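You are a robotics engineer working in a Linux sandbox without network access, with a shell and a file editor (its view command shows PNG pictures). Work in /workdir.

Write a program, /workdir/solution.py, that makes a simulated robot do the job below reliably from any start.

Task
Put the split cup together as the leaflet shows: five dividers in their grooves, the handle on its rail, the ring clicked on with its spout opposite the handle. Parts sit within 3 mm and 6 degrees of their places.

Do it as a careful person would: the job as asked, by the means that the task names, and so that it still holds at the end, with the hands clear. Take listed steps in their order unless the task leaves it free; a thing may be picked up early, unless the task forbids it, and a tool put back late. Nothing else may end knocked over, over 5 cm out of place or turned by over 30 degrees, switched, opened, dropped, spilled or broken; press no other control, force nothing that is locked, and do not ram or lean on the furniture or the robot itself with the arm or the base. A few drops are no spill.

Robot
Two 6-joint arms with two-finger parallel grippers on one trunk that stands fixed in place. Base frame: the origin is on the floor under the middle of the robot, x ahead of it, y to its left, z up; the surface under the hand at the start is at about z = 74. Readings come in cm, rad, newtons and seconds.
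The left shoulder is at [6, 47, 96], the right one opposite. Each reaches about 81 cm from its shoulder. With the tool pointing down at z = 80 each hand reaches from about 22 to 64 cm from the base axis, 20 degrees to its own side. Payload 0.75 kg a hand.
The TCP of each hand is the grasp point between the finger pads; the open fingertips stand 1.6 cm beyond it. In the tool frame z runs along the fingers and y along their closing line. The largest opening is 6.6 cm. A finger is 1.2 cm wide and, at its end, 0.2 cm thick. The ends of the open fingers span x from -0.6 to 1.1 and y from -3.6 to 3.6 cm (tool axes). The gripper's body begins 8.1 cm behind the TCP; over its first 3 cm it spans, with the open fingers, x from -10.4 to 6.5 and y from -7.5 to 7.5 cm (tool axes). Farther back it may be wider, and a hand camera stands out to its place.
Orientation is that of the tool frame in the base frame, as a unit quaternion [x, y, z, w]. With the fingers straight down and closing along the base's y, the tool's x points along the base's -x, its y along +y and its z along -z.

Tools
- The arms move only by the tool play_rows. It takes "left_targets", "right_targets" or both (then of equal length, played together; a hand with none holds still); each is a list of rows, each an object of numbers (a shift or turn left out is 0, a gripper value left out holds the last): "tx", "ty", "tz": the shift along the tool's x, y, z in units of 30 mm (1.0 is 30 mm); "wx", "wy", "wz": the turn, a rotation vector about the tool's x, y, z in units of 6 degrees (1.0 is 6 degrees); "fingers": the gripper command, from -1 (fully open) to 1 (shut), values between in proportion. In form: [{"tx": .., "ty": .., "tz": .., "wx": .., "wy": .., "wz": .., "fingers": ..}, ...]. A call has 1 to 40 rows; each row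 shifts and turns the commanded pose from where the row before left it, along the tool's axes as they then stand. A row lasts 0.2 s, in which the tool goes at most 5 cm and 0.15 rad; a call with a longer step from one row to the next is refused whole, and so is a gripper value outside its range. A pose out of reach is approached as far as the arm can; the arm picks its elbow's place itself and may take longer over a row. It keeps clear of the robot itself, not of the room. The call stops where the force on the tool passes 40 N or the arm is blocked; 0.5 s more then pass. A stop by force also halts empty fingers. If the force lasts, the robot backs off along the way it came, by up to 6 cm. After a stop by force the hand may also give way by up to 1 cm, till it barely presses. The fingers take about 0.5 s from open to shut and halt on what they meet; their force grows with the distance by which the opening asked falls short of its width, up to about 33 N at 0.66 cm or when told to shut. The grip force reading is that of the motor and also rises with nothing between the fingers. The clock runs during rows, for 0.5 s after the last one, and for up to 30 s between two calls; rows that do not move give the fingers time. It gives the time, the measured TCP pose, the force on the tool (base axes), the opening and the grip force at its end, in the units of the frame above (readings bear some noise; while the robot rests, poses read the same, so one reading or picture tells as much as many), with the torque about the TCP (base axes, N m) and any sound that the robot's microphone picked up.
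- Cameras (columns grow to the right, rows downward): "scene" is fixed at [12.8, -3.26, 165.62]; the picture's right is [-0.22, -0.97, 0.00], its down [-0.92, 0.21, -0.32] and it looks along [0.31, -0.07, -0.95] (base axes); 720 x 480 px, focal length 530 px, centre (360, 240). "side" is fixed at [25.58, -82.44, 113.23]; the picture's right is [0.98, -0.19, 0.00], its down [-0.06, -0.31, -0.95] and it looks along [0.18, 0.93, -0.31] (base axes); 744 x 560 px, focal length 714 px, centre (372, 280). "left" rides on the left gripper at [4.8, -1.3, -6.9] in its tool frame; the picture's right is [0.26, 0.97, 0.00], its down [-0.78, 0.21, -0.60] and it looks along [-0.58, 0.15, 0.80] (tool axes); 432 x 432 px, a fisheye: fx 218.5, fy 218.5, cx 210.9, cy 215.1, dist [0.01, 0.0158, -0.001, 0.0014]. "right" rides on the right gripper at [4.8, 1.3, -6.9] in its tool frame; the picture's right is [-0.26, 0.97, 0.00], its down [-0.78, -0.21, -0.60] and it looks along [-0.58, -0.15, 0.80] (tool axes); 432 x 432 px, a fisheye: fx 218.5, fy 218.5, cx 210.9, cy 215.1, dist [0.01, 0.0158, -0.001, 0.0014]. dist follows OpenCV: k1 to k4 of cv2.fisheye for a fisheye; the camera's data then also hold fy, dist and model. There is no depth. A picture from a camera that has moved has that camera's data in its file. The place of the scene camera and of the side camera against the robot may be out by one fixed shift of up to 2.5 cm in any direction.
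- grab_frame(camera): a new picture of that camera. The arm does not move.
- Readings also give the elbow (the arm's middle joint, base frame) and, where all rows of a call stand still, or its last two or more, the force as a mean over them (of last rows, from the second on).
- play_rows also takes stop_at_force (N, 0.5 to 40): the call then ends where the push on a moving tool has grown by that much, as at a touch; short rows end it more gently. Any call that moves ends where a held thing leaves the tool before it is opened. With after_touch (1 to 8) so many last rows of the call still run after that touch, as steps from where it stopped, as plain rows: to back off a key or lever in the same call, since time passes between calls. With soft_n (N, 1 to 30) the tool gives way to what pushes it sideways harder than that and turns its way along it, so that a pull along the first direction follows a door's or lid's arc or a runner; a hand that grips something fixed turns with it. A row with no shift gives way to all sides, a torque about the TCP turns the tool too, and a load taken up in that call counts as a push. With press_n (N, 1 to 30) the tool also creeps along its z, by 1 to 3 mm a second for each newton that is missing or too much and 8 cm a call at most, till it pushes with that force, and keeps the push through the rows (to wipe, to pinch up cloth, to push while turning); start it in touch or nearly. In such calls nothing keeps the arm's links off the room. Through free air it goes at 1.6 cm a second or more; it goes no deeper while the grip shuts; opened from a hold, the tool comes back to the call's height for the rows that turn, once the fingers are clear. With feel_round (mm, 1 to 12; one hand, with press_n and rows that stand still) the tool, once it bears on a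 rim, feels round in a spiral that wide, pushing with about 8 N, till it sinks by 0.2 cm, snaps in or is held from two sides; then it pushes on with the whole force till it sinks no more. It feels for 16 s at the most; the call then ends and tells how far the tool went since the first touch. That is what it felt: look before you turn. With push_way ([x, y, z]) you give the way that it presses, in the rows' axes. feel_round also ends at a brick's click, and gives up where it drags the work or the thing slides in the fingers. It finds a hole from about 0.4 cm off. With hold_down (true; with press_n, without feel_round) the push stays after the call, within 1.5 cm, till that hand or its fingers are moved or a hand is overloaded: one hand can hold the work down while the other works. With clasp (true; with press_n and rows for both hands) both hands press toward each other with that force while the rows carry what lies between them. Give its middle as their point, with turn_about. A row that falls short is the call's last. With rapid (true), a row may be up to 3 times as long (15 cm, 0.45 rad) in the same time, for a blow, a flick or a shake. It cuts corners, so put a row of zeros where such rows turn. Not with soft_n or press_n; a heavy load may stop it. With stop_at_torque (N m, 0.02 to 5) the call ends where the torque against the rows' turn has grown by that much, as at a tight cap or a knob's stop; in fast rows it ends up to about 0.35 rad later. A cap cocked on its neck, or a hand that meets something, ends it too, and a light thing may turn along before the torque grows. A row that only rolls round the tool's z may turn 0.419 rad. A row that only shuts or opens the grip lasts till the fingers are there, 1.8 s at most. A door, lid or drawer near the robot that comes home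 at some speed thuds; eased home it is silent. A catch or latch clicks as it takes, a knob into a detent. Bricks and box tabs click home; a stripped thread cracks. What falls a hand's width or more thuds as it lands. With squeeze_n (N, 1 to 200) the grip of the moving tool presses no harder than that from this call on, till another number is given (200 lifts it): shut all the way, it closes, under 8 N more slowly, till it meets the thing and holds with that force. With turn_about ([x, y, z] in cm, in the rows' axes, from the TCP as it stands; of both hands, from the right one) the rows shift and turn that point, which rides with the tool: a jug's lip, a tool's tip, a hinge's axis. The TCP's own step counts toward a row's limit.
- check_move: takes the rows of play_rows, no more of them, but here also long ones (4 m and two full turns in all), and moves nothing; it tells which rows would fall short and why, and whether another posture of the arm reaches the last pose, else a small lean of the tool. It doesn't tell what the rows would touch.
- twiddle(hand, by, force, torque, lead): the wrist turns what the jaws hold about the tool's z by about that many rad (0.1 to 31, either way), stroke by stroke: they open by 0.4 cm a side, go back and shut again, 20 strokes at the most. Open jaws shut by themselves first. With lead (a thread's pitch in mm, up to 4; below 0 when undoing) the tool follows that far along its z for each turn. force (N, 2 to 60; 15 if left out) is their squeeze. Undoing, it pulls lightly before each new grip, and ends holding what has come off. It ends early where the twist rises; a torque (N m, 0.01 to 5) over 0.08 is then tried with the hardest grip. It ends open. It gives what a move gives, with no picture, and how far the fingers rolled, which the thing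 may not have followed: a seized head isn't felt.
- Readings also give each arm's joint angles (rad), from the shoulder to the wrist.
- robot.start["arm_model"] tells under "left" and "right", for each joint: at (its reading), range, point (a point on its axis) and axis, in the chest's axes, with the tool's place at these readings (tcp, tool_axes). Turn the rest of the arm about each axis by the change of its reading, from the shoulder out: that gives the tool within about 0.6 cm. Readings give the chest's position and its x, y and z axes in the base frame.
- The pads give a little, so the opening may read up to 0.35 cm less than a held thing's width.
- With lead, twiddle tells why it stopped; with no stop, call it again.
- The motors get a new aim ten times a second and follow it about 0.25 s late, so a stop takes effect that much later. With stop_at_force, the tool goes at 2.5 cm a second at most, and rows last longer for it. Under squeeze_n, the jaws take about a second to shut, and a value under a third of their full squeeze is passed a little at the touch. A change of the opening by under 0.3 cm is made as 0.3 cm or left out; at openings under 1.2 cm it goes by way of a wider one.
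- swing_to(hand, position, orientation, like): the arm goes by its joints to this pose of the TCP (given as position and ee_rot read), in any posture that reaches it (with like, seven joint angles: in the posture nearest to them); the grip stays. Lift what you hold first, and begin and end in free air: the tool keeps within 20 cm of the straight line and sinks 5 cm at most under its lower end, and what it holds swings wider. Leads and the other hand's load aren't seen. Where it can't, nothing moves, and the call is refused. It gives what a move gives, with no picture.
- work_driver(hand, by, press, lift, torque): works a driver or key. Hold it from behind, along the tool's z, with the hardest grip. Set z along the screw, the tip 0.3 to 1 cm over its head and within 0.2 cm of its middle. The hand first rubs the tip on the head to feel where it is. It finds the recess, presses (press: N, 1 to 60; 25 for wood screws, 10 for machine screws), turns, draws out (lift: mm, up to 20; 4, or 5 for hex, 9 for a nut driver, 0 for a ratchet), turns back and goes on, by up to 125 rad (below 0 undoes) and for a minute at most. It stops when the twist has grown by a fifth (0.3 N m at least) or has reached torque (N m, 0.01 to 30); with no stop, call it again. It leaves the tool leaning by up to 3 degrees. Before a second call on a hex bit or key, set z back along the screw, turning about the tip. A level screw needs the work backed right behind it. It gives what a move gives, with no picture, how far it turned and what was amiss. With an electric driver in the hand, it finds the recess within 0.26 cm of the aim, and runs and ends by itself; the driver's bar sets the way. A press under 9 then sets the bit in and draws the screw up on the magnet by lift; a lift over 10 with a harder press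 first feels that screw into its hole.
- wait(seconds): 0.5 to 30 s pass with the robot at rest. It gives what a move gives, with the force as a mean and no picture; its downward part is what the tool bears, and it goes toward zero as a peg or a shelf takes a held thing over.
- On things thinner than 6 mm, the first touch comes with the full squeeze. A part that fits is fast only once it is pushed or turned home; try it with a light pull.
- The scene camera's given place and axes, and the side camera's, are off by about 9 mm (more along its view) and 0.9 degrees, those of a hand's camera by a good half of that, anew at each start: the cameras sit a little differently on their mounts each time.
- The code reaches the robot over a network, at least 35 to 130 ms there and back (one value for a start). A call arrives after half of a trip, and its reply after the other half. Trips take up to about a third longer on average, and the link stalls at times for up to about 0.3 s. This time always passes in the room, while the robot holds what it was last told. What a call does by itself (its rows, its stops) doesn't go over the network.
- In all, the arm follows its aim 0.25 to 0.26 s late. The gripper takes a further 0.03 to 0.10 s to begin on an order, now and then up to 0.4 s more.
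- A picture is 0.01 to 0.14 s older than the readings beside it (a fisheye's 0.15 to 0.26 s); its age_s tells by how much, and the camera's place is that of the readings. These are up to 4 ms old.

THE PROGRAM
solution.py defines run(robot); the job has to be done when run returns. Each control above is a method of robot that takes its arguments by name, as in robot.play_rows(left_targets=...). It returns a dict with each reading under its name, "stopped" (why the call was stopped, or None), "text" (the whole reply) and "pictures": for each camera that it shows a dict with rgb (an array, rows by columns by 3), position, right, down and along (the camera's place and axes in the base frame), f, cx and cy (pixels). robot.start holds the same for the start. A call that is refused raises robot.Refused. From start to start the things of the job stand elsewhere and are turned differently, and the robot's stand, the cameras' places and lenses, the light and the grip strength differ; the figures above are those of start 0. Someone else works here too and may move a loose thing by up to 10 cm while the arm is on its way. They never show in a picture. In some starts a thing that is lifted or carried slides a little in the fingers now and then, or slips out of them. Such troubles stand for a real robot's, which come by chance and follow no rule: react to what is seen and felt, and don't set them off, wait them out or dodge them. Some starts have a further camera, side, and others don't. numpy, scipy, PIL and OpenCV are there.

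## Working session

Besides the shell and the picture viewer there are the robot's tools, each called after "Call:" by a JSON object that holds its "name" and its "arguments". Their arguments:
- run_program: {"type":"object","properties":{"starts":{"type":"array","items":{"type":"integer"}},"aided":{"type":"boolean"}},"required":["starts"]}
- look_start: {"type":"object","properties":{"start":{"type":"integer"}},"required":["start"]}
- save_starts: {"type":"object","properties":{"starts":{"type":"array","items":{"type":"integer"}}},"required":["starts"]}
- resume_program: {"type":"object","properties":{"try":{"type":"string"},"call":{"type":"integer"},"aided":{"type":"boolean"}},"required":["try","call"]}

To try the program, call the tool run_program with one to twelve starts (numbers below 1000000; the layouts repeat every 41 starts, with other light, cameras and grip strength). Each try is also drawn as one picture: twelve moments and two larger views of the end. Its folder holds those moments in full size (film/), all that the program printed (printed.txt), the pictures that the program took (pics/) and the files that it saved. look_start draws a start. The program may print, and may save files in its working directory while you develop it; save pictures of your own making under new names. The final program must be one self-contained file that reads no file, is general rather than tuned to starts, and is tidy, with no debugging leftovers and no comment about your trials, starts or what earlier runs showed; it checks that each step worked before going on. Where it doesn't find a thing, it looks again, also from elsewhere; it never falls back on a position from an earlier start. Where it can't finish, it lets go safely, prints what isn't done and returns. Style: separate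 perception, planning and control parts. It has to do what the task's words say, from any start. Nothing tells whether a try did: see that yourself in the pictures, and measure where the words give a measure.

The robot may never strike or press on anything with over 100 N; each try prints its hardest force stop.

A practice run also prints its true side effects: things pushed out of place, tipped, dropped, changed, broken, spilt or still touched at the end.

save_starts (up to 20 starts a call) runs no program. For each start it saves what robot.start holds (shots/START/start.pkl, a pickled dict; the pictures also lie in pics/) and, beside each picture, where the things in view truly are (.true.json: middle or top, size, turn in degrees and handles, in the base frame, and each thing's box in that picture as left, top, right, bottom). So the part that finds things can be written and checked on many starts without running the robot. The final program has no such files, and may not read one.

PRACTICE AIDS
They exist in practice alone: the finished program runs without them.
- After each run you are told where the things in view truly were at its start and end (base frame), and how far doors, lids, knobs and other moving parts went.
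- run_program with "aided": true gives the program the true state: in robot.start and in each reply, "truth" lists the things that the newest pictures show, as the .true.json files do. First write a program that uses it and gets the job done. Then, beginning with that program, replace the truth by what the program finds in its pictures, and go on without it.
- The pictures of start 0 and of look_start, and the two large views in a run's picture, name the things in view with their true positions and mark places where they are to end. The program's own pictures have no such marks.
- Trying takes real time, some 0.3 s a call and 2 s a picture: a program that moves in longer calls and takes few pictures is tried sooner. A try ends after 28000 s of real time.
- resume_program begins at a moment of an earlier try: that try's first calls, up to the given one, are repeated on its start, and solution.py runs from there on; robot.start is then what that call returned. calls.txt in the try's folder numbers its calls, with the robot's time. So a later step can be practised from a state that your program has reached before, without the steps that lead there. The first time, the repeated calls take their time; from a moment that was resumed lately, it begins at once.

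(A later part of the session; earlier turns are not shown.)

```bash
cd /workdir; cat src/30* src/35*
```

```text
# ======================================================================================
# Arm model and estimation
# ======================================================================================

SIDE = {"left": -1, "right": 1}
UPPER_ARM, FOREARM, HAND_LENGTH = np.array([6.0, 0, 30.0]), 30.0, 19.97
JOINT_LOW = np.array([-3.054, -1.815, 0.035, -3.054, -1.833, -3.054])
JOINT_HIGH = np.array([3.054, 1.222, 3.107, 3.054, 2.199, 3.054])
POINTING_DOWN = frame(np.diag([-1.0, 1, -1]))


def shoulder(hand):
    return np.array([6.0, -47.0 * SIDE[hand], 96.0])


def links(hand, joints):
    """The frames after each joint, and last the tool's."""
    side = SIDE[hand]
    axes = (side * Z, Y, Y, side * Z, Y, side * Z)
    arms = (shoulder(hand), (0, 0, 0), UPPER_ARM, FOREARM * Z, (0, 0, 0), (0, 0, 0))
    frames = [np.eye(4)]
    for rotation, arm in zip(Rotation.from_rotvec(np.array(axes) * joints[:, None]).as_matrix(), arms):
        frames.append(frames[-1] @ frame(rotation, arm))
    return frames[1:] + [frames[-1] @ shift(z=HAND_LENGTH)]


def tool_pose(hand, joints):
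    return links(hand, joints)[-1]


def joints_for(hand, poses):
    """Joint angles, elbow up, for one or many poses of the tool; a pose too far off gives a straight elbow."""
    side, upper = SIDE[hand], norm(UPPER_ARM)
    wrist = poses[..., :3, 3] - HAND_LENGTH * poses[..., :3, 2] - shoulder(hand)
    kink = np.arctan2(UPPER_ARM[0], UPPER_ARM[2])
    bend = np.arccos(np.clip((norm(wrist) ** 2 - upper ** 2 - FOREARM ** 2) / (2 * upper * FOREARM), -1, 1))
    azimuth = np.arctan2(wrist[..., 1], wrist[..., 0])
    lift = np.arctan2(norm(wrist[..., :2]), wrist[..., 2]) \
        - np.arctan2(FOREARM * np.sin(bend), upper + FOREARM * np.cos(bend))
    forearm = Rotation.from_euler("ZY", np.stack([azimuth, lift + bend], -1))
    rest = forearm.inv().as_matrix() @ poses[..., :3, :3]
    return np.stack([side * azimuth, lift - kink, bend + kink, side * np.arctan2(rest[..., 1, 2], rest[..., 0, 2]),
                     np.arccos(np.clip(rest[..., 2, 2], -1, 1)), side * np.arctan2(rest[..., 2, 1], -rest[..., 2, 0])], -1)


def nominal_mount(hand):
    """The hand camera's place in the tool's frame."""
    side = SIDE[hand]
    axes = np.array([[-0.2565 * side, 0.9665, 0], [-0.776, -0.206 * side, -0.596], [-0.5768, -0.153 * side, 0.8024]])
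    return frame(Rotation.from_matrix(axes.T).as_matrix(), (4.79, 1.27 * side, -6.94))


def reading_error(hand, joints, errors):
    """True minus read joint angles: fixed offsets, and sag under the hand's weight."""
    frames = links(hand, joints)
    weight_at = apply(frames[5], 8 * Z)
    axes = (frames[1][:3, 1], frames[2][:3, 1], SIDE[hand] * frames[3][:3, 2], frames[4][:3, 1])
    torques = [np.cross(Z, weight_at - joint[:3, 3]) @ axis / 30 for joint, axis in zip(frames[1:], axes)]
    return errors[:6] + np.r_[0, errors[6:] * torques, 0]


class Estimator:
    """A Kalman filter over the reading errors of both arms and the poses of the things."""

    ERROR_SPREAD = np.array([0.025, 0.03, 0.03, 0.06, 0.06, 0.06, 0.015, 0.02, 0.02, 0.02])
    FIT_FLOOR = np.array([0.03, 0.03, 0.03, 0.006, 0.006, 0.004])

    def __init__(self, things):
        self.errors = {hand: np.zeros(10) for hand in SIDE}
        self.mounts = {hand: nominal_mount(hand) for hand in SIDE}
        self.last_joints = {}
        sizes = [(hand, 10) for hand in SIDE] + [(thing, 6) for thing in things]
        ends = np.cumsum([size for _, size in sizes])
        self.slots = {key: np.arange(end - size, end) for (key, size), end in zip(sizes, ends)}
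        self.things = things
        self.covariance = np.diag(np.r_[self.ERROR_SPREAD, self.ERROR_SPREAD, np.ones(6 * len(things))] ** 2)

    def true_pose(self, hand, joints, errors=None):
        """Where the tool truly is at these readings."""
        return tool_pose(hand, joints + reading_error(hand, joints, self.errors[hand] if errors is None else errors))

    def readings_for(self, hand, pose):
        """The joint readings at which the tool truly has this pose."""
        joints = wanted = joints_for(hand, pose)
        for _ in range(3):
            joints = wanted - reading_error(hand, joints, self.errors[hand])
        return joints.clip(JOINT_LOW + 0.02, JOINT_HIGH - 0.02)

    def put(self, thing, pose, spread):
        """Forgets what was known of a thing's pose."""
        slot = self.slots[thing]
        thing.pose = pose
        self.covariance[slot, :] = self.covariance[:, slot] = 0
        self.covariance[slot, slot] = np.square(spread)

    def loosen(self, thing, distance, angle):
        """Allows for the thing having slid on the table."""
        slot = self.slots[thing]
        self.covariance[slot, slot] += np.square([distance, distance, 0, 0, 0, angle])

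    def moved_to(self, hand, joints):
        """What the model leaves out grows with the way that the arm has come."""
        way = np.abs(joints - self.last_joints.get(hand, joints))
        slot = self.slots[hand][:6]
        self.covariance[slot, slot] += (0.0002 + np.array([1, 1, 1, 2, 2, 2]) * 0.002 * min(norm(way), 1.5)) ** 2
        self.last_joints[hand] = joints

    def _linearised(self, hand, joints, thing):
        """The thing's pivot as the camera should see it, and how that varies with the state."""
        def seen(errors):
            return inverse(self.true_pose(hand, joints, errors) @ self.mounts[hand]) @ thing.pose @ shift(*thing.shape.pivot)

        expected, slope = seen(self.errors[hand]), np.zeros((6, len(self.covariance)))
        slope[:, self.slots[thing]] = np.eye(6)
        for column, change in zip(self.slots[hand], 1e-5 * np.eye(10)):
            slope[:, column] = to_twist(inverse(expected) @ seen(self.errors[hand] + change)) / 1e-5
        return expected, slope

    def doubt(self, hand, joints, thing):
        """Standard deviations of the thing's pose relative to the hand."""
        slope = self._linearised(hand, joints, thing)[1]
        return np.sqrt(np.diag(slope @ self.covariance @ slope.T))

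    def observe(self, hand, joints, thing, found):
        """Takes in a fit from the hand's camera."""
        noise = np.linalg.inv(found.information + 1e-4 * np.eye(6)) + np.diag(self.FIT_FLOOR ** 2)
        taken = np.zeros(len(self.covariance))
        for attempt in range(4):
            expected, slope = self._linearised(hand, joints, thing)
            surprise = to_twist(inverse(expected) @ found.pose @ shift(*thing.shape.pivot)) + slope @ taken
            spread = slope @ self.covariance @ slope.T + noise
            if attempt == 0 and surprise @ np.linalg.solve(spread, surprise) > 40:
                self.loosen(thing, norm(surprise[:2]), abs(surprise[5]))
                continue
            gain = self.covariance @ slope.T @ np.linalg.inv(spread)
            self._correct(gain @ surprise - taken)
            taken = gain @ surprise
        self.covariance -= gain @ spread @ gain.T

    def _correct(self, step):
        for hand in SIDE:
            self.errors[hand] += step[self.slots[hand]]
        for thing in self.things:
            if thing.pose is not None:
                thing.pose = thing.pose @ about(thing.shape.pivot, from_twist(step[self.slots[thing]]))


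# ======================================================================================
# The scene and its tracking
# ======================================================================================

ALL_YAWS = np.arange(0, 360, 10) * DEG
STANDING = np.array([1.5, 1.5, 0.03, 0.004, 0.004, 0.2])     # doubt about a thing just found on the table
JUST_LEFT = STANDING * [0.4, 0.4, 1, 1, 1, 0.3]
IN_RACK = np.array([1.0, 1.0, 0.08, 0.035, 0.004, 0.08])


@dataclass(eq=False)
class Thing:
    name: str
    shape: Shape
    marks: list = None
    pose: np.ndarray = None
    seen_close: bool = False    # a hand's camera has found it where it now stands
    seat: np.ndarray = None     # its place in the cup, once it is there
    slot: int = None            # a divider's place in the rack, while it is there
    grasp: object = None        # how it is held, while it is in a hand
    at_cup: bool = False        # it was last held over or in the cup
    times_lost: int = 0

    @property
    def is_divider(self):
        return self.shape in DIVIDERS.values()

    @property
    def is_astray(self):
        """Whether it is a divider that is neither in the rack, nor in a hand, nor in the cup."""
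        return self.is_divider and self.slot is None and self.seat is None and not self.grasp


class Scene:
    """What is known of the things on the table."""

    def __init__(self):
        self.cup = Thing("cup", CUP, CUP_MARKS)
        self.handle = Thing("handle", HANDLE, HANDLE_MARKS)
        self.ring = Thing("ring", RING, RING_MARKS)
        self.dividers = [Thing(colour + " divider", DIVIDERS[colour], slot=slot) for colour, slot in RACK_SLOTS]
        self.rack = Thing("rack", RACK)
        self.leaflet = Thing("leaflet", LEAFLET, LEAFLET_MARKS)
        self.stand = Thing("stand", STAND, pose=shift(z=TABLE))
        self.table = None
        self.blocked = []       # shapes and poses at which things couldn't be set down
        self.rack_slid = 0      # how far the robot has slid the rack along its length
        self.parts = self.dividers + [self.handle, self.ring]

    @property
    def empty_grooves(self):
        taken = [divider.seat[1, 3] for divider in self.dividers if divider.seat is not None]
        return [groove for groove in GROOVES if divider_seat(*groove)[1, 3] not in taken]

    @property
    def fitted(self):
        return [(part.shape, part.seat) for part in self.parts if part.seat is not None]

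    @property
    def racked(self):
        return [(divider.shape.colour, divider.slot) for divider in self.dividers if divider.slot is not None]

    @property
    def free_hands(self):
        return [hand for hand in SIDE if not any(thing.grasp and thing.grasp.hand == hand for thing in [self.cup] + self.parts)]

    @property
    def loose_things(self):
        """What stands on the table by itself and is still needed."""
        things = [self.cup] + [self.rack] * bool(self.racked) + [self.ring, self.handle]
        return [thing for thing in things if thing.seat is None and not thing.grasp]

    def loose_dividers(self, colour):
        """The dividers of a colour that aren't in the cup; one that is in a hand comes first."""
        dividers = [divider for divider in self.dividers if divider.shape.colour == colour and divider.seat is None]
        return sorted(dividers, key=lambda divider: divider.grasp is None)

    def open_seats(self):
        """The parts that are still to be fitted, with their seats, in the leaflet's order."""
        loose = {colour: self.loose_dividers(colour) for colour in DIVIDERS}
        pairs = [(loose[groove[0]].pop(0), divider_seat(*groove)) for groove in self.empty_grooves]
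        return pairs + [(part, seat) for part, seat in ((self.handle, HANDLE_SEAT), (self.ring, RING_SEAT)) if part.seat is None]

    def neighbours(self, thing):
        """What the fingers come close to when they take a thing."""
        return [thing] if thing.slot is None else [self.rack] + self.dividers

    def place_of(self, thing):
        return thing.pose if thing.seat is None else self.cup.pose @ thing.seat

    def standing(self, *without):
        """Shapes and poses of all that isn't in a hand; leaving out the cup leaves out what it holds."""
        things = [thing for thing in [self.cup, self.rack, self.leaflet, self.stand] + self.parts
                  if thing.pose is not None and not (thing.grasp or thing.is_astray or thing in without)]
        return [(thing.shape, self.place_of(thing)) for thing in things if thing.seat is None or self.cup in things]

    def is_vacant(self, spots, things):
        """Which spots lie before the leaflet and under nothing but these things."""
        vacant = np.ones(spots.shape[:-1], bool)
        for shape, pose in self.standing(*things):
            local = apply(inverse(pose), spots + 0.9 * Z)
            vacant &= local[..., 1] < LEAFLET.low[1] + 3 if shape is LEAFLET else ~shape.hull.holds(local)
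        return vacant


def slot_pose(rack_pose, slot):
    return rack_pose @ shift(0, RACK_PITCH * slot, RACK_FLOOR)


class Eyes:
    """Keeps the scene and the arms' errors up to date from pictures."""

    def __init__(self, robot, scene, estimator):
        self.robot, self.scene, self.estimator = robot, scene, estimator
        self.fixed_cameras = [camera for camera in ("scene", "side") if camera in robot.start["pictures"]]
        self.gains = {}

    def _grab(self, camera):
        return self.robot.grab_frame(camera=camera)["pictures"][camera]

    def overview(self, camera):
        data = self._grab(camera)
        axes = Rotation.from_matrix(np.array([data["right"], data["down"], data["along"]]).T).as_matrix()
        pose = frame(axes, data["position"])
        return Picture(data, pose, Picture(data, pose).table_gains())

    def camera_pose(self, arm):
        return arm.pose @ self.estimator.mounts[arm.hand]

    def picture(self, arm):
        arm.rest()
        data, pose = self._grab(arm.hand), self.camera_pose(arm)
        self.estimator.moved_to(arm.hand, arm.joints)
        if arm.hand not in self.gains:
            self.gains[arm.hand] = Picture(data, pose).table_gains()
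        return Picture(data, pose, self.gains[arm.hand])

    def hand_overview(self, arm):
        picture = self.picture(arm)
        picture.blockers = [(make_fingers(MAX_GAP), inverse(self.estimator.mounts[arm.hand]))]
        return picture

    def calibrate(self, arm):
        """Finds the hand camera's place from the open fingers; tells whether they showed clearly."""
        found = fit(self.picture(arm), make_fingers(MAX_GAP), inverse(nominal_mount(arm.hand)),
                    [0.5, 0.5, 0.5, 0.01, 0.01, 0.01], reach=28)
        note('mount', arm.hand, found)  #D
        if found.support > 0.88:
            self.estimator.mounts[arm.hand] = inverse(found.pose)
        return found.support > 0.88

    def _set_up(self, picture, arm, thing):
        """Tells the picture where it was taken and what may hide the thing in it."""
        picture.pose, tool = self.camera_pose(arm), inverse(self.estimator.mounts[arm.hand])
        picture.blockers = [(shape, inverse(picture.pose) @ pose) for shape, pose in self.scene.standing(thing)]
        picture.blockers.append((make_fingers(round(min(arm.gap, MAX_GAP), 1)), tool))
        if arm.load and arm.load is not thing:
            picture.blockers.append((arm.load.shape, tool @ arm.grip))

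    def _fit(self, picture, thing, guess, slack, reach, prior=None):
        cues = None
        if thing is self.scene.cup:
            cues = functools.partial(cup_cues, empty_grooves=self.scene.empty_grooves, parts=self.scene.fitted)
        return fit(picture, thing.shape, guess, slack, reach, cues, prior)

    # ---- from afar ----

    def spot_furniture(self, picture):
        self.scene.table = table_outline(picture)
        score, pose = candidates(picture, LEAFLET_MARKS, (70, -4), 30, np.arange(-130, -49, 2) * DEG)[0]
        self.scene.leaflet.pose = pose if score > 0.75 else None

    def spot(self, picture, thing):
        """Looks for a thing all over the table; tells whether it is there."""
        if thing is self.scene.rack:
            pose = self._search_rack(picture, thing.pose, 13, 42) if thing.pose is not None else None
            pose = self._search_rack(picture, upright(42, 10, TABLE, -90 * DEG), 32, 90) if pose is None else pose
            if pose is not None:
                self.place_rack(pose)
            return pose is not None
        best = self._search(picture, thing, (42, -6), 40, [0.5, 0.5, 0.3, 0.01, 0.01, 0.2], 4)
        pose = picture.pose @ best.pose
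        note('spot', thing.name, best, pose)  #D
        if best.support < 0.5:
            return False
        if not thing.seen_close or norm((pose - thing.pose)[:2, 3]) > 4:
            self._settle_on(thing, pose)
            thing.seen_close = False
        return True

    # ---- searching ----

    def _settle_on(self, thing, pose):
        self.estimator.put(thing, upright(*pose[:2, 3], TABLE, yaw_of(pose)), STANDING)

    def _search_rack(self, picture, guess, radius, degrees):
        """The rack's pose within this distance and turn of a guess, as its dividers show it; or None."""
        scene, yaws = self.scene, yaw_of(guess) + np.arange(-degrees, degrees + 1, 3) * DEG
        feet = np.array([[(x, RACK_PITCH * slot, 0) for x in (-3, 0, 3)] for _, slot in scene.racked])

        def merit(found):
            score, pose = found
            taken = ~scene.is_vacant(apply(pose, feet), [scene.rack] + scene.dividers).all(1)
            return score - 0.7 * taken.mean() - 0.1 * norm((pose - guess)[:2, 3]) / radius

        best = max(candidates(picture, rack_marks(scene.racked), guess[:2, 3], radius, yaws, 8), key=merit)
        note('rack', round(best[0], 2), round(merit(best), 2), best[1])  #D
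        return best[1] if merit(best) > 0.4 else None

    def place_rack(self, pose):
        self.scene.rack.pose = pose
        for divider in self.scene.dividers:
            if divider.slot is not None:
                self.estimator.put(divider, slot_pose(pose, divider.slot), IN_RACK)
                divider.seen_close = False

    def _search(self, picture, thing, centre, radius, slack, reach):
        """The best fit of a thing that stands on the table somewhere round a spot."""
        allowed = functools.partial(self.scene.is_vacant, things=[thing])
        if thing is not self.scene.cup:
            guesses = candidates(picture, thing.marks, centre, radius, ALL_YAWS, 5, allowed)
            return max((self._fit(picture, thing, inverse(picture.pose) @ pose, slack, reach) for _, pose in guesses),
                       key=Fit.merit)
        yaws = np.array([0.0 if thing.pose is None else yaw_of(thing.pose)])
        rim = max((fit(picture, CUP, inverse(picture.pose) @ pose, slack[:5] + [0.001], reach, rim_cues)
                   for _, pose in candidates(picture, thing.marks, centre, radius, yaws, 3, allowed)), key=Fit.merit)
        rim.pose = self._turned(picture, rim.pose, np.inf if thing.pose is None else 25 * DEG)
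        return self._fit(picture, thing, rim.pose, slack[:5] + [0.02], 3)

    def _turned(self, picture, pose, doubt):
        """The cup's pose with the turn that the picture speaks for most."""
        votes = cup_yaw_votes(picture, pose, self.scene.empty_grooves, self.scene.fitted)
        return pose @ turn(Z, CUP_YAWS[np.argmax(votes - 0.3 * (wrap(CUP_YAWS) / doubt) ** 2)])

    # ---- from a hand's camera ----

    def locate(self, arm, picture, thing, search=True):
        """Measures a thing that stands on the table or in the rack; tells whether the picture shows it."""
        self._set_up(picture, arm, thing)
        found = self._track(arm, picture, thing) if thing.seen_close else None
        if found is None or (search and found.support < 0.8):
            found = self._rediscover(arm, picture, thing, found)
        note('locate', thing.name, found, picture=picture, thing=thing, eyes=self)  #D
        if not found.is_sound():
            return False
        self.estimator.observe(arm.hand, arm.joints, thing, found)
        thing.seen_close = True
        return True

    def _track(self, arm, picture, thing):
        expected = inverse(picture.pose) @ thing.pose
        doubt = self.estimator.doubt(arm.hand, arm.joints, thing) + [0.08, 0.08, 0.05, 0.005, 0.005, 0.01]
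        pixels = picture.focal[0] * norm(doubt[:2]) / norm(apply(expected, thing.shape.pivot))
        reach = float(np.clip(2.5 * pixels, 6, 14))
        if thing is self.scene.cup:
            rim = fit(picture, CUP, expected, np.r_[doubt[:5], 0.001], reach, rim_cues)
            if rim.is_sound():
                return self._fit(picture, thing, self._turned(picture, rim.pose, doubt[5] + 2 * DEG), doubt, 4)
        return self._fit(picture, thing, expected, doubt, reach)

    def _rediscover(self, arm, picture, thing, tracked):
        """Searches round a thing's last place; keeps the tracked fit unless the search finds a better one."""
        slack = [1, 1, 1, 0.06, 0.06, 0.15]
        if thing.slot is None:
            found = self._search(picture, thing, thing.pose[:2, 3], 13, slack, 12)
        else:
            rack = self._search_rack(picture, self.scene.rack.pose, 13, 42)
            if rack is None:
                rack = self.scene.rack.pose
            elif tracked is None or not tracked.is_sound():
                self.place_rack(rack)
                self._set_up(picture, arm, thing)
            found = self._fit(picture, thing, inverse(picture.pose) @ slot_pose(rack, thing.slot), slack, 12)
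        if tracked is not None and tracked.is_sound():
            same = norm(apply(found.pose, thing.shape.pivot) - apply(tracked.pose, thing.shape.pivot)) < 0.4
            if found.merit() < tracked.merit() + 0.05 or (same and thing is self.scene.cup):
                return tracked
        if found.is_sound() and thing.slot is None:
            self._settle_on(thing, picture.pose @ found.pose)
        return found

    def cup_votes(self, arm, picture):
        """The evidence for each turn of the cup in the base frame, by degrees."""
        self._set_up(picture, arm, self.scene.cup)
        pose = inverse(picture.pose) @ self.scene.cup.pose
        votes = cup_yaw_votes(picture, pose, self.scene.empty_grooves, self.scene.fitted)
        return np.roll(votes, round(yaw_of(self.scene.cup.pose) / DEG))

    def is_seated(self, arm, picture, part):
        """Whether the picture shows a part on its seat in the cup."""
        self._set_up(picture, arm, part)
        pivot, expected = shift(*part.shape.pivot), inverse(picture.pose) @ self.scene.cup.pose @ part.seat
        guess = inverse(picture.pose) @ part.pose if part is self.scene.ring else expected
        slack = [0.01, 0.05, 0.05, 0.002, 0.01, 0.01] if part.is_divider else [0.4, 0.4, 0.4, 0.04, 0.04, 0.1]
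        found = fit(picture, part.shape, guess, slack, 12, lambda picture, *where: part_cues(picture, part.shape, *where))
        miss = to_twist(inverse(expected @ pivot) @ found.pose @ pivot)
        note('seated', part.name, found, miss)  #D
        drift = 2.5 if part is self.scene.ring else 0.5     # pressing the ring on drags the cup, whose rim is then hidden
        return found.support > 0.55 and found.count >= 8 and (np.abs(miss) < [drift, drift, 0.55, 0.07, 0.07, 6 * DEG]).all()

    def measure_grip(self, arm, picture):
        """Measures how the held thing sits in the fingers; tells whether the picture shows it."""
        thing, mount = arm.load, self.estimator.mounts[arm.hand]
        self._set_up(picture, arm, thing)
        across = np.abs(arm.grip[1, :3])
        slack, expected = np.r_[0.5 - 0.4 * across, 0.03 + 0.12 * across], inverse(mount) @ arm.grip
        found = self._fit(picture, thing, expected, slack * [0.25, 0.25, 0.25, 0.15, 0.15, 0.15], 8)
        if found.support < 0.9:
            slides = [arm.grip] if found.support > 0.75 else [
                about((0, 0, 0.8), turn(Y, angle * DEG)) @ arm.grip @ shift(z=-drop)
                for angle in (-24, -12, 0, 12, 24) for drop in (0, 0.7, 1.4, 2.1, 2.7)]
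            best = max((self._fit(picture, thing, inverse(mount) @ slid, slack, 12) for slid in slides), key=Fit.merit)
            found = best if best.merit() > found.merit() + 0.1 else found
        note('grip', thing.name, found, mount @ found.pose, picture=picture, thing=thing, eyes=self)  #D
        if found.is_sound():
            arm.grip = mount @ found.pose
            thing.grasp = replace(thing.grasp, pose=inverse(arm.grip), cost=0.0)
        thing.pose = arm.pose @ arm.grip
        return found.is_sound()
```

```bash
cd /workdir; cat src/40* src/50*
```

```text
# ======================================================================================
# Planning
# ======================================================================================

SAFE_HEIGHT = TABLE + 10.5      # above all the parts
CARRY_HEIGHT = 3.5              # at which things are carried over the free table
DETOUR_COST = 8.0               # of having to move a part before it can be fitted


def tool_at(position, heading, pitch=0.0):
    """The tool pointing down, its camera behind it; a negative pitch tips the fingers forward."""
    return upright(*position, heading) @ POINTING_DOWN @ turn(Y, pitch)


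def parking(hand):
    return tool_at((30, -58 * SIDE[hand], 106), 0, -10 * DEG)


def bearing(hand, spot):
    offset = spot[:2] - shoulder(hand)[:2]
    return np.arctan2(offset[1], offset[0])


def within_reach(joints):
    return (joints[..., 2] > 0.5) & (joints[..., 4] > 0.25) \
        & ((joints > JOINT_LOW + 0.15) & (joints < JOINT_HIGH - 0.15)).all(-1)


def effort(hand, poses):
    """How awkward tool poses are for an arm; infinite if out of reach."""
    joints = joints_for(hand, poses)
    strain = (np.maximum(0, 1.1 - joints[..., 2]) / 0.6) ** 2 + (joints[..., 3] / 1.2) ** 2 \
        + (np.maximum(0, 0.6 - joints[..., 4]) / 0.35) ** 2 + (joints[..., 5] / 2.5) ** 2
    return np.where(within_reach(joints), strain, np.inf)


def clearance(points, obstacles):
    """How far each point is from the nearest obstacle."""
    distances = [shape.hull.distance(apply(inverse(pose), points)) for shape, pose in obstacles]
    return np.min(distances + [np.full(points.shape[:-1], 99.0)], axis=0)


def swept_points(gap, load=None, grip=None):
    """Points on the hand and on what it holds, in the tool's frame."""
    points = hand_points(round(min(gap, MAX_GAP), 1))
    if load is None:
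        return points
    return np.vstack([points, apply(grip, load.shape.points[::4]), apply(grip, load.shape.corners)])


# ---- routes ----

def straight(start, end):
    twist = to_twist(inverse(start) @ end)
    count = int(max(norm(twist[:3]) / 2, norm(twist[3:]) / 0.1)) + 1
    return [between(start, end, step / count) for step in range(1, count + 1)]


def swing(hand, start, end):
    """The way on which all joints turn evenly."""
    first, last = joints_for(hand, start), joints_for(hand, end)
    count = int(np.max(np.abs(last - first) / [0.04, 0.04, 0.06, 0.1, 0.1, 0.1])) + 1
    return [tool_pose(hand, joints) for joints in np.linspace(first, last, count + 1)[1:]]


def route(hand, start, goal, points, obstacles, floors=(SAFE_HEIGHT,)):
    """Tool poses from start to goal that keep the points clear: up to one of the floors, across, and down."""
    def lifted(pose, floor, back):
        pose = shift(z=max(0, floor - apply(pose, points)[:, 2].min())) @ pose
        toward = unit((shoulder(hand) - pose[:3, 3]) * [1, 1, 0])
        for retreat in range(back, 30, 2):
            if joints_for(hand, shift(*retreat * toward) @ pose)[2] > 0.45:
                break
        return shift(*retreat * toward) @ pose

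    def room(poses):
        return clearance(np.array([apply(pose, points) for pose in poses]), obstacles).min()

    def ways():
        if norm((goal - start)[:2, 3]) < 3 and norm(to_twist(inverse(start) @ goal)[3:]) < 0.8:
            yield straight(start, goal)
        for floor, back in [(floor, 0) for floor in floors] + [(floors[-1] + 3, 8), (floors[-1] + 8, 16)]:
            up, over = lifted(start, floor, back), lifted(goal, floor, back)
            yield straight(start, up) + swing(hand, up, over) + straight(over, goal)

    needed, best = min(1.5, room([start, goal]) - 0.3), (-np.inf, None)
    for poses in ways():
        joints = joints_for(hand, np.array([start] + poses))
        if np.abs(np.diff(joints, axis=0)).max() < 0.6 and np.abs(joints[1:, 3]).max() < 2.2:
            best = max(best, (room(poses), poses), key=lambda option: option[0])
            if best[0] >= needed:
                break
    return best[1] if best[0] >= min(needed, 0.3) else None


def viewpoint(hand, mount, target, heading, ahead, obstacles):
    """A tool pose from which the camera sees a point at this angle ahead of the tool's axis; or None."""
    for pitch in np.array([-10, 0, -20, -30, -40]) * DEG:
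        tool = tool_at((0, 0, 0), heading, pitch)
        camera = target - 20 * tool_at((0, 0, 0), heading, pitch - ahead)[:3, 2]
        pose = shift(*camera - apply(tool, mount[:3, 3])) @ tool
        if np.isfinite(effort(hand, pose)) and clearance(apply(pose, swept_points(MAX_GAP)), obstacles).min() > 2:
            return pose
    return None


# ---- grasps ----

@dataclass
class Grasp:
    hand: str
    pose: np.ndarray        # of the tool, in the thing's frame
    opening: float
    width: float            # of the thing between the fingers
    for_fitting: bool       # so that the camera can guide the thing into the cup
    cost: float


def entry_way(shape, tool):
    """The poses, relative to its seat, through which a part goes into the cup when the tool has this pose on it.

    At the third pose the part leans on the cup on one side only, and that side then guides the rest in.
    """
    ahead = -np.sign(tool[:2, 0])
    if shape is HANDLE:
        return [shift(outward, 0, height - HANDLE_SEAT[2, 3])
                for outward, height in ((0.25, 9.2), (0.25, 8.0), (-0.12, 7.7), (-0.05, 7.0), (0, 5.6))]
    if shape is RING:
        return [shift(0, ahead[1] * outward, height - RING_SEAT[2, 3])
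                @ about((0, ahead[1] * 5.2, 0), turn(X, -ahead[1] * lean * DEG))
                for outward, height, lean in ((0.35, 9.3, 9), (0.35, 8.1, 9), (-0.3, 8.0, 9), (-0.35, 7.9, 3.6), (-0.25, 7.6, 0))]
    width, poses = DIVIDER_WIDTH[shape.colour], []
    for outward, height, raised in ((-0.3, 9.3, 1.4), (-0.3, 7.8, 1.4), (0.2, 7.55, 1.4), (0.25, 7.1, 1.0), (0.15, 6.4, 0.4)):
        outward -= (CUP_HEIGHT - height) * raised / width * (outward > 0)       # its edge leans on the rim
        poses.append(shift(ahead[0] * outward, 0, height - CUP_FLOOR)
                     @ about((ahead[0] * width / 2, 0, 0), turn(Y, ahead[0] * raised / width)))
    return poses


def table_effort(way, poses):
    """How awkward it is to take or leave a thing at these poses."""
    return (effort(way.hand, poses @ way.pose) + effort(way.hand, shift(z=4) @ poses @ way.pose)) / 2


def seat_effort(way, shape, seats):
    """How awkward it is to fit a part at these seats."""
    above = shift(z=1) @ entry_way(shape, way.pose)[0]
    return (effort(way.hand, seats @ way.pose) + 2 * effort(way.hand, seats @ above @ way.pose)) / 3


def grasps_of(thing, for_fitting, hands=SIDE):
    def varied(position, headings, pitches, opening, width):
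        return [Grasp(hand, tool_at(position, heading * DEG, pitch * DEG), opening, width, for_fitting, abs(pitch - pitches[0]) / 20)
                for hand in hands for heading in headings for pitch in pitches]

    leans = (0, -10, 10) if for_fitting else (0, -15, -30, -42)
    if thing.shape is CUP:
        wall = (CUP_RADIUS + CUP_BORE) / 2
        return [grasp for side in BOTH for grasp in varied((0, side * wall, CUP_HEIGHT - 0.1), (0, 180), leans, 1.5, 0.25)]
    if thing.shape is HANDLE:
        leans += () if for_fitting else (-54,)
        return varied((0.55, 0, HANDLE_HEIGHT - 0.7), (0,) if for_fitting else (0, 180), leans, 4.2, 1.72) \
            + varied((0, 0, HANDLE_HEIGHT - 0.3), () if for_fitting else (90, -90), leans, MAX_GAP, 5.0)
    if thing.shape is RING:
        return varied((0, 0, 2.9), (90, -90), leans, 3.4, 1.08) \
            + varied((0, 0, 2.9), () if for_fitting else (0, 180), leans, 5.2, 3.06)
    return varied((0, 0, DIVIDER_HEIGHT - 1.0), (0, 180), (-22, -30, -38, -10), 3.0, DIVIDER_THICKNESS)


def crowding(grasp, pose, obstacles):
    """The cost of the hand's nearness to other things when it has a thing at this pose."""
    room = clearance(apply(pose @ grasp.pose, swept_points(grasp.opening)), obstacles).min()
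    return max(0, 2.5 - room) if room > 0.5 else np.inf


def ways_at(ways, pose, obstacles):
    """Those of these grasps with which a thing can be taken from, or left at, a pose."""
    return with_costs(with_costs(ways, lambda way: table_effort(way, pose)), lambda way: crowding(way, pose, obstacles))


def ways_to_take(scene, thing, for_fitting, *ignoring):
    """The grasps, with their hands and costs, by which a thing can be taken from where it is."""
    if thing.grasp:
        return [thing.grasp]
    obstacles = scene.standing(*scene.neighbours(thing), *ignoring)
    return ways_at(grasps_of(thing, for_fitting, scene.free_hands), thing.pose, obstacles)


def with_costs(ways, further_cost):
    """Those grasps that remain possible with a further cost, cheapest first."""
    ways = [replace(way, cost=way.cost + further_cost(way)) for way in ways]
    return sorted((way for way in ways if np.isfinite(way.cost)), key=lambda way: way.cost)


def cheapest(ways, further_costs):
    """The least cost over these grasps, for each of many places."""
    return functools.reduce(np.minimum, (way.cost + further_costs(way) for way in ways), np.inf)


def equal_seats(part, seat):
    return [seat, seat @ turn(Z, np.pi)] if part.is_divider else [seat]


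def ways_to_seat(scene, part, seat, ways):
    """Those of these grasps with which a part can be fitted at a seat."""
    end, obstacles = scene.cup.pose @ seat, scene.standing(part, scene.cup)
    if clearance(apply(end, part.shape.corners), obstacles).min() < 0.3:
        return []
    return with_costs(ways, lambda way: seat_effort(way, part.shape, end) + crowding(way, end, obstacles))


def plan_fitting(scene, parts, seat):
    """The part, the seat and the grasp with which a place in the cup is easiest to fill; or None."""
    options = []
    for part in [part for part in parts if part.grasp] or parts:
        ways = ways_to_take(scene, part, True)
        options += [(part, turned, way) for turned in equal_seats(part, seat) for way in ways_to_seat(scene, part, turned, ways)]
    return min(options, key=lambda option: option[2].cost, default=None)


# ---- places on the table ----

def footprint(corners):
    """Points round and within the shadow that these corners cast straight down."""
    loop = corners[ConvexHull(corners[:, :2]).vertices, :2]
    loop = np.vstack([loop, loop[0]])
    run = np.r_[0, np.cumsum(norm(np.diff(loop, axis=0)))]
    rim = np.stack([np.interp(np.arange(0, run[-1], 1.4), run, column) for column in loop.T], -1)
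    return np.vstack([rim, rim[::4] / 2])


def room_at(scene, thing, poses):
    """The free table round a thing at each of these poses; the cup counts with its handle and ring."""
    corners = thing.shape.corners
    if thing is scene.cup:
        corners = np.vstack([apply(HANDLE_SEAT, HANDLE.corners), apply(RING_SEAT, RING.corners)])
    points = footprint(corners) @ poses[:, :3, :2].transpose(0, 2, 1) + poses[:, None, :3, 3] + 0.9 * Z
    return np.minimum(clearance(points, scene.standing(thing) + scene.blocked), -scene.table.distance(points)).min(1)


def standing_places(scene, thing, yaws):
    """Upright poses on the free table, and the cost of their nearness to other things."""
    spots = np.array(list(itertools.product(range(22, 62, 2), range(-36, 36, 2), [TABLE])), float)
    poses = np.array([turn(Z, yaw) for yaw in yaws for _ in spots])
    poses[:, :3, 3] = np.tile(spots, (len(yaws), 1))
    room = room_at(scene, thing, poses)
    return poses[room > 2], 0.6 * np.maximum(0, 5 - room[room > 2]) + 4 * np.maximum(0, 2.8 - room[room > 2])


def plan_move(scene, thing, poses, costs, next_ways=None):
    """The cheapest of these places to which a thing can be carried: the place, the grasp and the cost; or None.

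    next_ways: grasps of which one must be possible there afterwards.
    """
    ways, obstacles = ways_to_take(scene, thing, False), scene.standing(thing)
    order = costs + 0.7 * cheapest(ways, lambda way: table_effort(way, poses))
    for index in np.argsort(order)[:min(100, np.isfinite(order).sum())]:
        possible = ways_at(ways, poses[index], obstacles)
        if possible and (next_ways is None or ways_at(next_ways, poses[index], obstacles)):
            return poses[index], possible[0], costs[index]
    return None


def work_left(scene, cup_poses):
    """How hard the remaining parts are to fit with the cup at each of these poses; the next one counts most."""
    total, weight = 0, 2.0
    for part, seat in scene.open_seats():
        def seating(way):
            return np.min([seat_effort(way, part.shape, cup_poses @ turned) for turned in equal_seats(part, seat)], axis=0)

        cost = cheapest(ways_to_take(scene, part, True, scene.cup), seating)
        if not part.is_divider and not part.grasp:
            movers = {way.hand for way in ways_to_take(scene, part, False, scene.cup)}
            for hand in SIDE:
                detours = 1 if hand in movers else 2
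                cost = np.minimum(cost, detours * DETOUR_COST + cheapest(grasps_of(part, True, [hand]), seating))
        total, weight = total + weight * np.minimum(cost, 3 * DETOUR_COST) * (0.4 if part.is_divider else 1), 1.0
    return total


def plan_cup_move(scene, forced):
    """A clearly better place for the cup, and the grasp that takes it there; or None."""
    poses, costs = standing_places(scene, scene.cup, np.arange(0, 360, 15) * DEG)
    if forced:
        costs += 3 * np.maximum(0, 6 - norm((poses - scene.cup.pose)[:, :2, 3]))
    plan = plan_move(scene, scene.cup, poses, costs + work_left(scene, poses))
    staying = work_left(scene, scene.cup.pose) + DETOUR_COST * (room_at(scene, scene.cup, scene.cup.pose[None])[0] < 0.3)
    note('cup plan', plan and (plan[0], plan[1].hand, plan[1].cost, plan[2]), staying)  #D
    return plan[:2] if plan and (forced or plan[2] < staying - 2.5) else None


def plan_part_move(scene, part, seat):
    """A place from which a part can be fitted, or else taken by the other hand, and the grasp that takes it there; or None."""
    poses, costs = standing_places(scene, part, np.arange(0, 360, 20) * DEG)
    costs += 0.02 * norm((poses - part.pose)[:, :2, 3])
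    fitting = ways_to_seat(scene, part, seat, grasps_of(part, True))
    for ways in (fitting, grasps_of(part, False, {way.hand for way in fitting})):
        plan = plan_move(scene, part, poses, costs + cheapest(ways, lambda way: table_effort(way, poses)), ways)
        if plan:
            return plan[:2]
    return None


def plan_rack_move(scene):
    """A divider, a grasp and how far to slide the rack along its length by them; None if it may stay.

    The rack is slid to bring its far end within reach, and back once that isn't needed.
    """
    racked = [divider for divider in scene.dividers if divider.slot is not None]
    if not racked:
        return None
    slides = np.arange(-12, 13)
    poses = np.array([scene.rack.pose @ shift(y=slide) for slide in slides])
    outline = np.array([apply(pose, [(x, y, 0.9) for x in (-4.8, 0, 4.8) for y in np.linspace(-10.5, 10.5, 8)]) for pose in poses])
    room = np.minimum(clearance(outline, scene.standing(scene.rack, *racked)), 2 - scene.table.distance(outline)).min(1)
    costs = 0.8 * np.maximum(0, np.abs(slides + scene.rack_slid) - 2.5) + 0.05 * np.abs(slides)
    for divider in racked:
        costs += np.minimum(20, cheapest(grasps_of(divider, True), lambda way: table_effort(way, slot_pose(poses, divider.slot))))
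    for index in np.argsort(costs):
        passed = (slides * slides[index] > 0) & (np.abs(slides) <= abs(slides[index]))
        if costs[index] < costs[slides == 0] - 1.5 and room[passed].min() > min(1.5, room[slides == 0] - 0.2):
            options = [(divider, way, slides[index]) for divider in racked
                       for way in with_costs(ways_to_take(scene, divider, True),
                                             lambda way: table_effort(way, slot_pose(poses[index], divider.slot)))]
            if options:
                return min(options, key=lambda option: option[1].cost)
    return None


def plan_set_down(scene, thing):
    """A free place near by for a thing that is in a hand; or None."""
    poses, costs = standing_places(scene, thing, yaw_of(thing.pose) + np.array([0, 30, -30, 60, -60]) * DEG)
    plan = plan_move(scene, thing, poses, costs + 0.2 * norm((poses - thing.pose)[:, :2, 3]))
    return plan and plan[0]


# ======================================================================================
# Control
# ======================================================================================

FRICTION = np.array([0.005, 0.014, 0.007, 0.002, 0.003, 0.007])    # how far each joint trails its command
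EMPTY_GAP = 0.02        # shut fingers that read less hold nothing


class DeadEnd(Exception):
    """The job can't be finished."""


class Trouble(Exception):
    """A step didn't work out, but may when it is tried again."""


class Misfit(Trouble):
    """A held part doesn't go onto its seat."""


class Lost(Trouble):
    """A thing isn't where it was thought to be."""

    def __init__(self, thing, how="isn't where it was"):
        super().__init__("the %s %s" % (thing.name, how))
        self.thing = thing


def pace(start, end, speed):
    """How many rows a move takes at this many cm a row."""
    twist = to_twist(inverse(start) @ end)
    return max(norm(twist[:3]) / speed, norm(twist[3:]) / min(0.14, 0.05 * speed))


class Arm:
    """Moves one arm through true poses, making up for its reading errors and its friction."""

    def __init__(self, robot, hand, estimator):
        self.robot, self.hand, self.estimator = robot, hand, estimator
        self.load, self.grip = None, np.eye(4)      # the thing held, and its pose in the tool's frame
        self.has_clicked = False                    # whether it has clicked the ring on
        self._read(robot.start)
        self.command = tool_pose(hand, self.joints)
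        self.goal = self.joints         # the readings last aimed at
        self.ways = np.zeros(6)         # the direction in which each joint last turned
        self.opening = None             # the gap last asked for

    def _read(self, reply):
        self.joints = np.delete(reply[self.hand + "_joint angles"], 2)
        self.gap = reply[self.hand + "_finger_gap"]
        if self.load and self.load.shape is RING and "snap" in str(reply.get("heard")):
            self.has_clicked = True

    @property
    def pose(self):
        return self.estimator.true_pose(self.hand, self.joints)

    @property
    def aim(self):
        return self.estimator.true_pose(self.hand, self.goal)

    def _play(self, rows, **options):
        for first in range(0, len(rows), 40):
            try:
                reply = self.robot.play_rows(**{self.hand + "_targets": rows[first:first + 40]}, **options)
            except self.robot.Refused as refusal:
                reply = {**self.robot.wait(seconds=0.5), "stopped": str(refusal)}
            self._read(reply)
            heard(reply, self)  #D
            if reply["stopped"]:
                self.command, self.goal, self.opening = tool_pose(self.hand, self.joints), self.joints, None
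            self._check_load()
            if reply["stopped"]:
                raise Trouble("the %s arm was stopped: %s" % (self.hand, reply["stopped"]))

    def _check_load(self):
        if self.load and self.gap < EMPTY_GAP:
            raise Lost(self.unload(), "slipped out of the fingers")

    def unload(self):
        thing, self.load = self.load, None
        thing.grasp = None
        self.estimator.put(thing, self.pose @ self.grip, JUST_LEFT)
        return thing

    def _command(self, joint_commands):
        rows = []
        for joints in joint_commands:
            start, end = self.command, tool_pose(self.hand, joints)
            count = max(1, int(np.ceil(pace(start, end, 4.5))))
            for step in range(1, count + 1):
                pose = between(start, end, step / count)
                twist = to_twist(inverse(self.command) @ pose) / np.repeat([3.0, 6 * DEG], 3)
                rows.append(dict(zip(("tx", "ty", "tz", "wx", "wy", "wz"), twist.tolist())))
                self.command = pose
        self._play(rows + [{"tz": 0.0}])

    def follow(self, path):
        """Goes through these joint readings, one to a row."""
        commands = []
        for joints in path:
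            change = joints - self.goal
            self.ways = np.where(np.abs(change) > 0.0004, np.sign(change), self.ways)
            self.goal = joints
            commands.append(joints + self.ways * FRICTION)
        self._command(commands)

    def glide(self, poses, speed, eased=False):
        """Goes through these poses on straight lines, at this many cm a row."""
        poses = [self.aim] + list(poses)
        marks = np.cumsum([0] + [pace(a, b, speed) + 1e-6 for a, b in zip(poses, poses[1:])])
        shares = np.linspace(0, 1, int(marks[-1] * (1.3 if eased else 1)) + 3)[1:]
        if eased:
            shares = shares - 0.6 * np.sin(2 * np.pi * shares) / (2 * np.pi)
        places = np.interp(shares * marks[-1], marks, np.arange(len(poses))).clip(0, len(poses) - 1 - 1e-9)
        self.follow([self.estimator.readings_for(self.hand, between(poses[int(at)], poses[int(at) + 1], at % 1))
                     for at in places])

    @property
    def lag(self):
        """How far the tool stays above its goal, as when something is in its way."""
        return (self.pose - self.aim)[2, 3]

    def lift(self, height, speed=1.0):
        self.glide([shift(z=height) @ self.aim], speed, eased=True)

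    def press(self, force, seconds):
        """Pushes straight down, and then eases off."""
        way = (self.pose[:3, :3].T @ -Z).tolist()
        for push, duration in ((force, seconds), (2, 3.0)):
            self._play([{"tz": 0.0}] * round(duration / 0.2), press_n=push, push_way=way)
        self.command, self.goal = tool_pose(self.hand, self.joints + self.ways * FRICTION), self.joints

    def take_stock(self, trust=1.0):
        """After a move through free air: the command has drifted by as much as the arm has missed its goal."""
        self.command = tool_pose(self.hand, self.goal + self.ways * FRICTION + trust * (self.joints - self.goal))

    def settle(self, pose, onward=-Z, tolerance=0.08):
        """Comes to rest on a nearby pose, with the joints' play taken up for a move in the onward direction."""
        self.goal = self.estimator.readings_for(self.hand, pose)
        ahead = self.estimator.readings_for(self.hand, shift(*onward) @ pose) - self.goal
        self.ways = np.where(ahead < -0.0004, -1.0, 1.0)
        end, back = self.goal + self.ways * FRICTION, self.ways * (2 * FRICTION + 0.009)
        for trust in (1.0, 0.8, 0.6, 0.6):
            self._command([end - share * back for share in (1, 1, 0.5, 0.2, 0.07, 0)])
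            self.take_stock(trust)
            if norm((self.pose - pose)[:3, 3] * [1, 1, 0.5]) < tolerance:
                break

    def descend(self, poses, speed):
        """Goes down through these poses, and on by as much as friction has held it back; tells whether it got there."""
        self.glide(poses, speed)
        for _ in range(2):
            if self.lag > 0.4:
                note('held back', self.lag)  #D
                self.take_stock(min(1, 1 / self.lag))
                self.glide(poses[-1:], speed)
        return self.lag < 0.7

    def open_to(self, gap):
        if gap != self.opening:
            self.opening = gap
            self._play([{"fingers": 1 - 2 * gap / MAX_GAP}] * 2)

    def rest(self):
        self._read(self.robot.wait(seconds=0.5))
        self._check_load()
```

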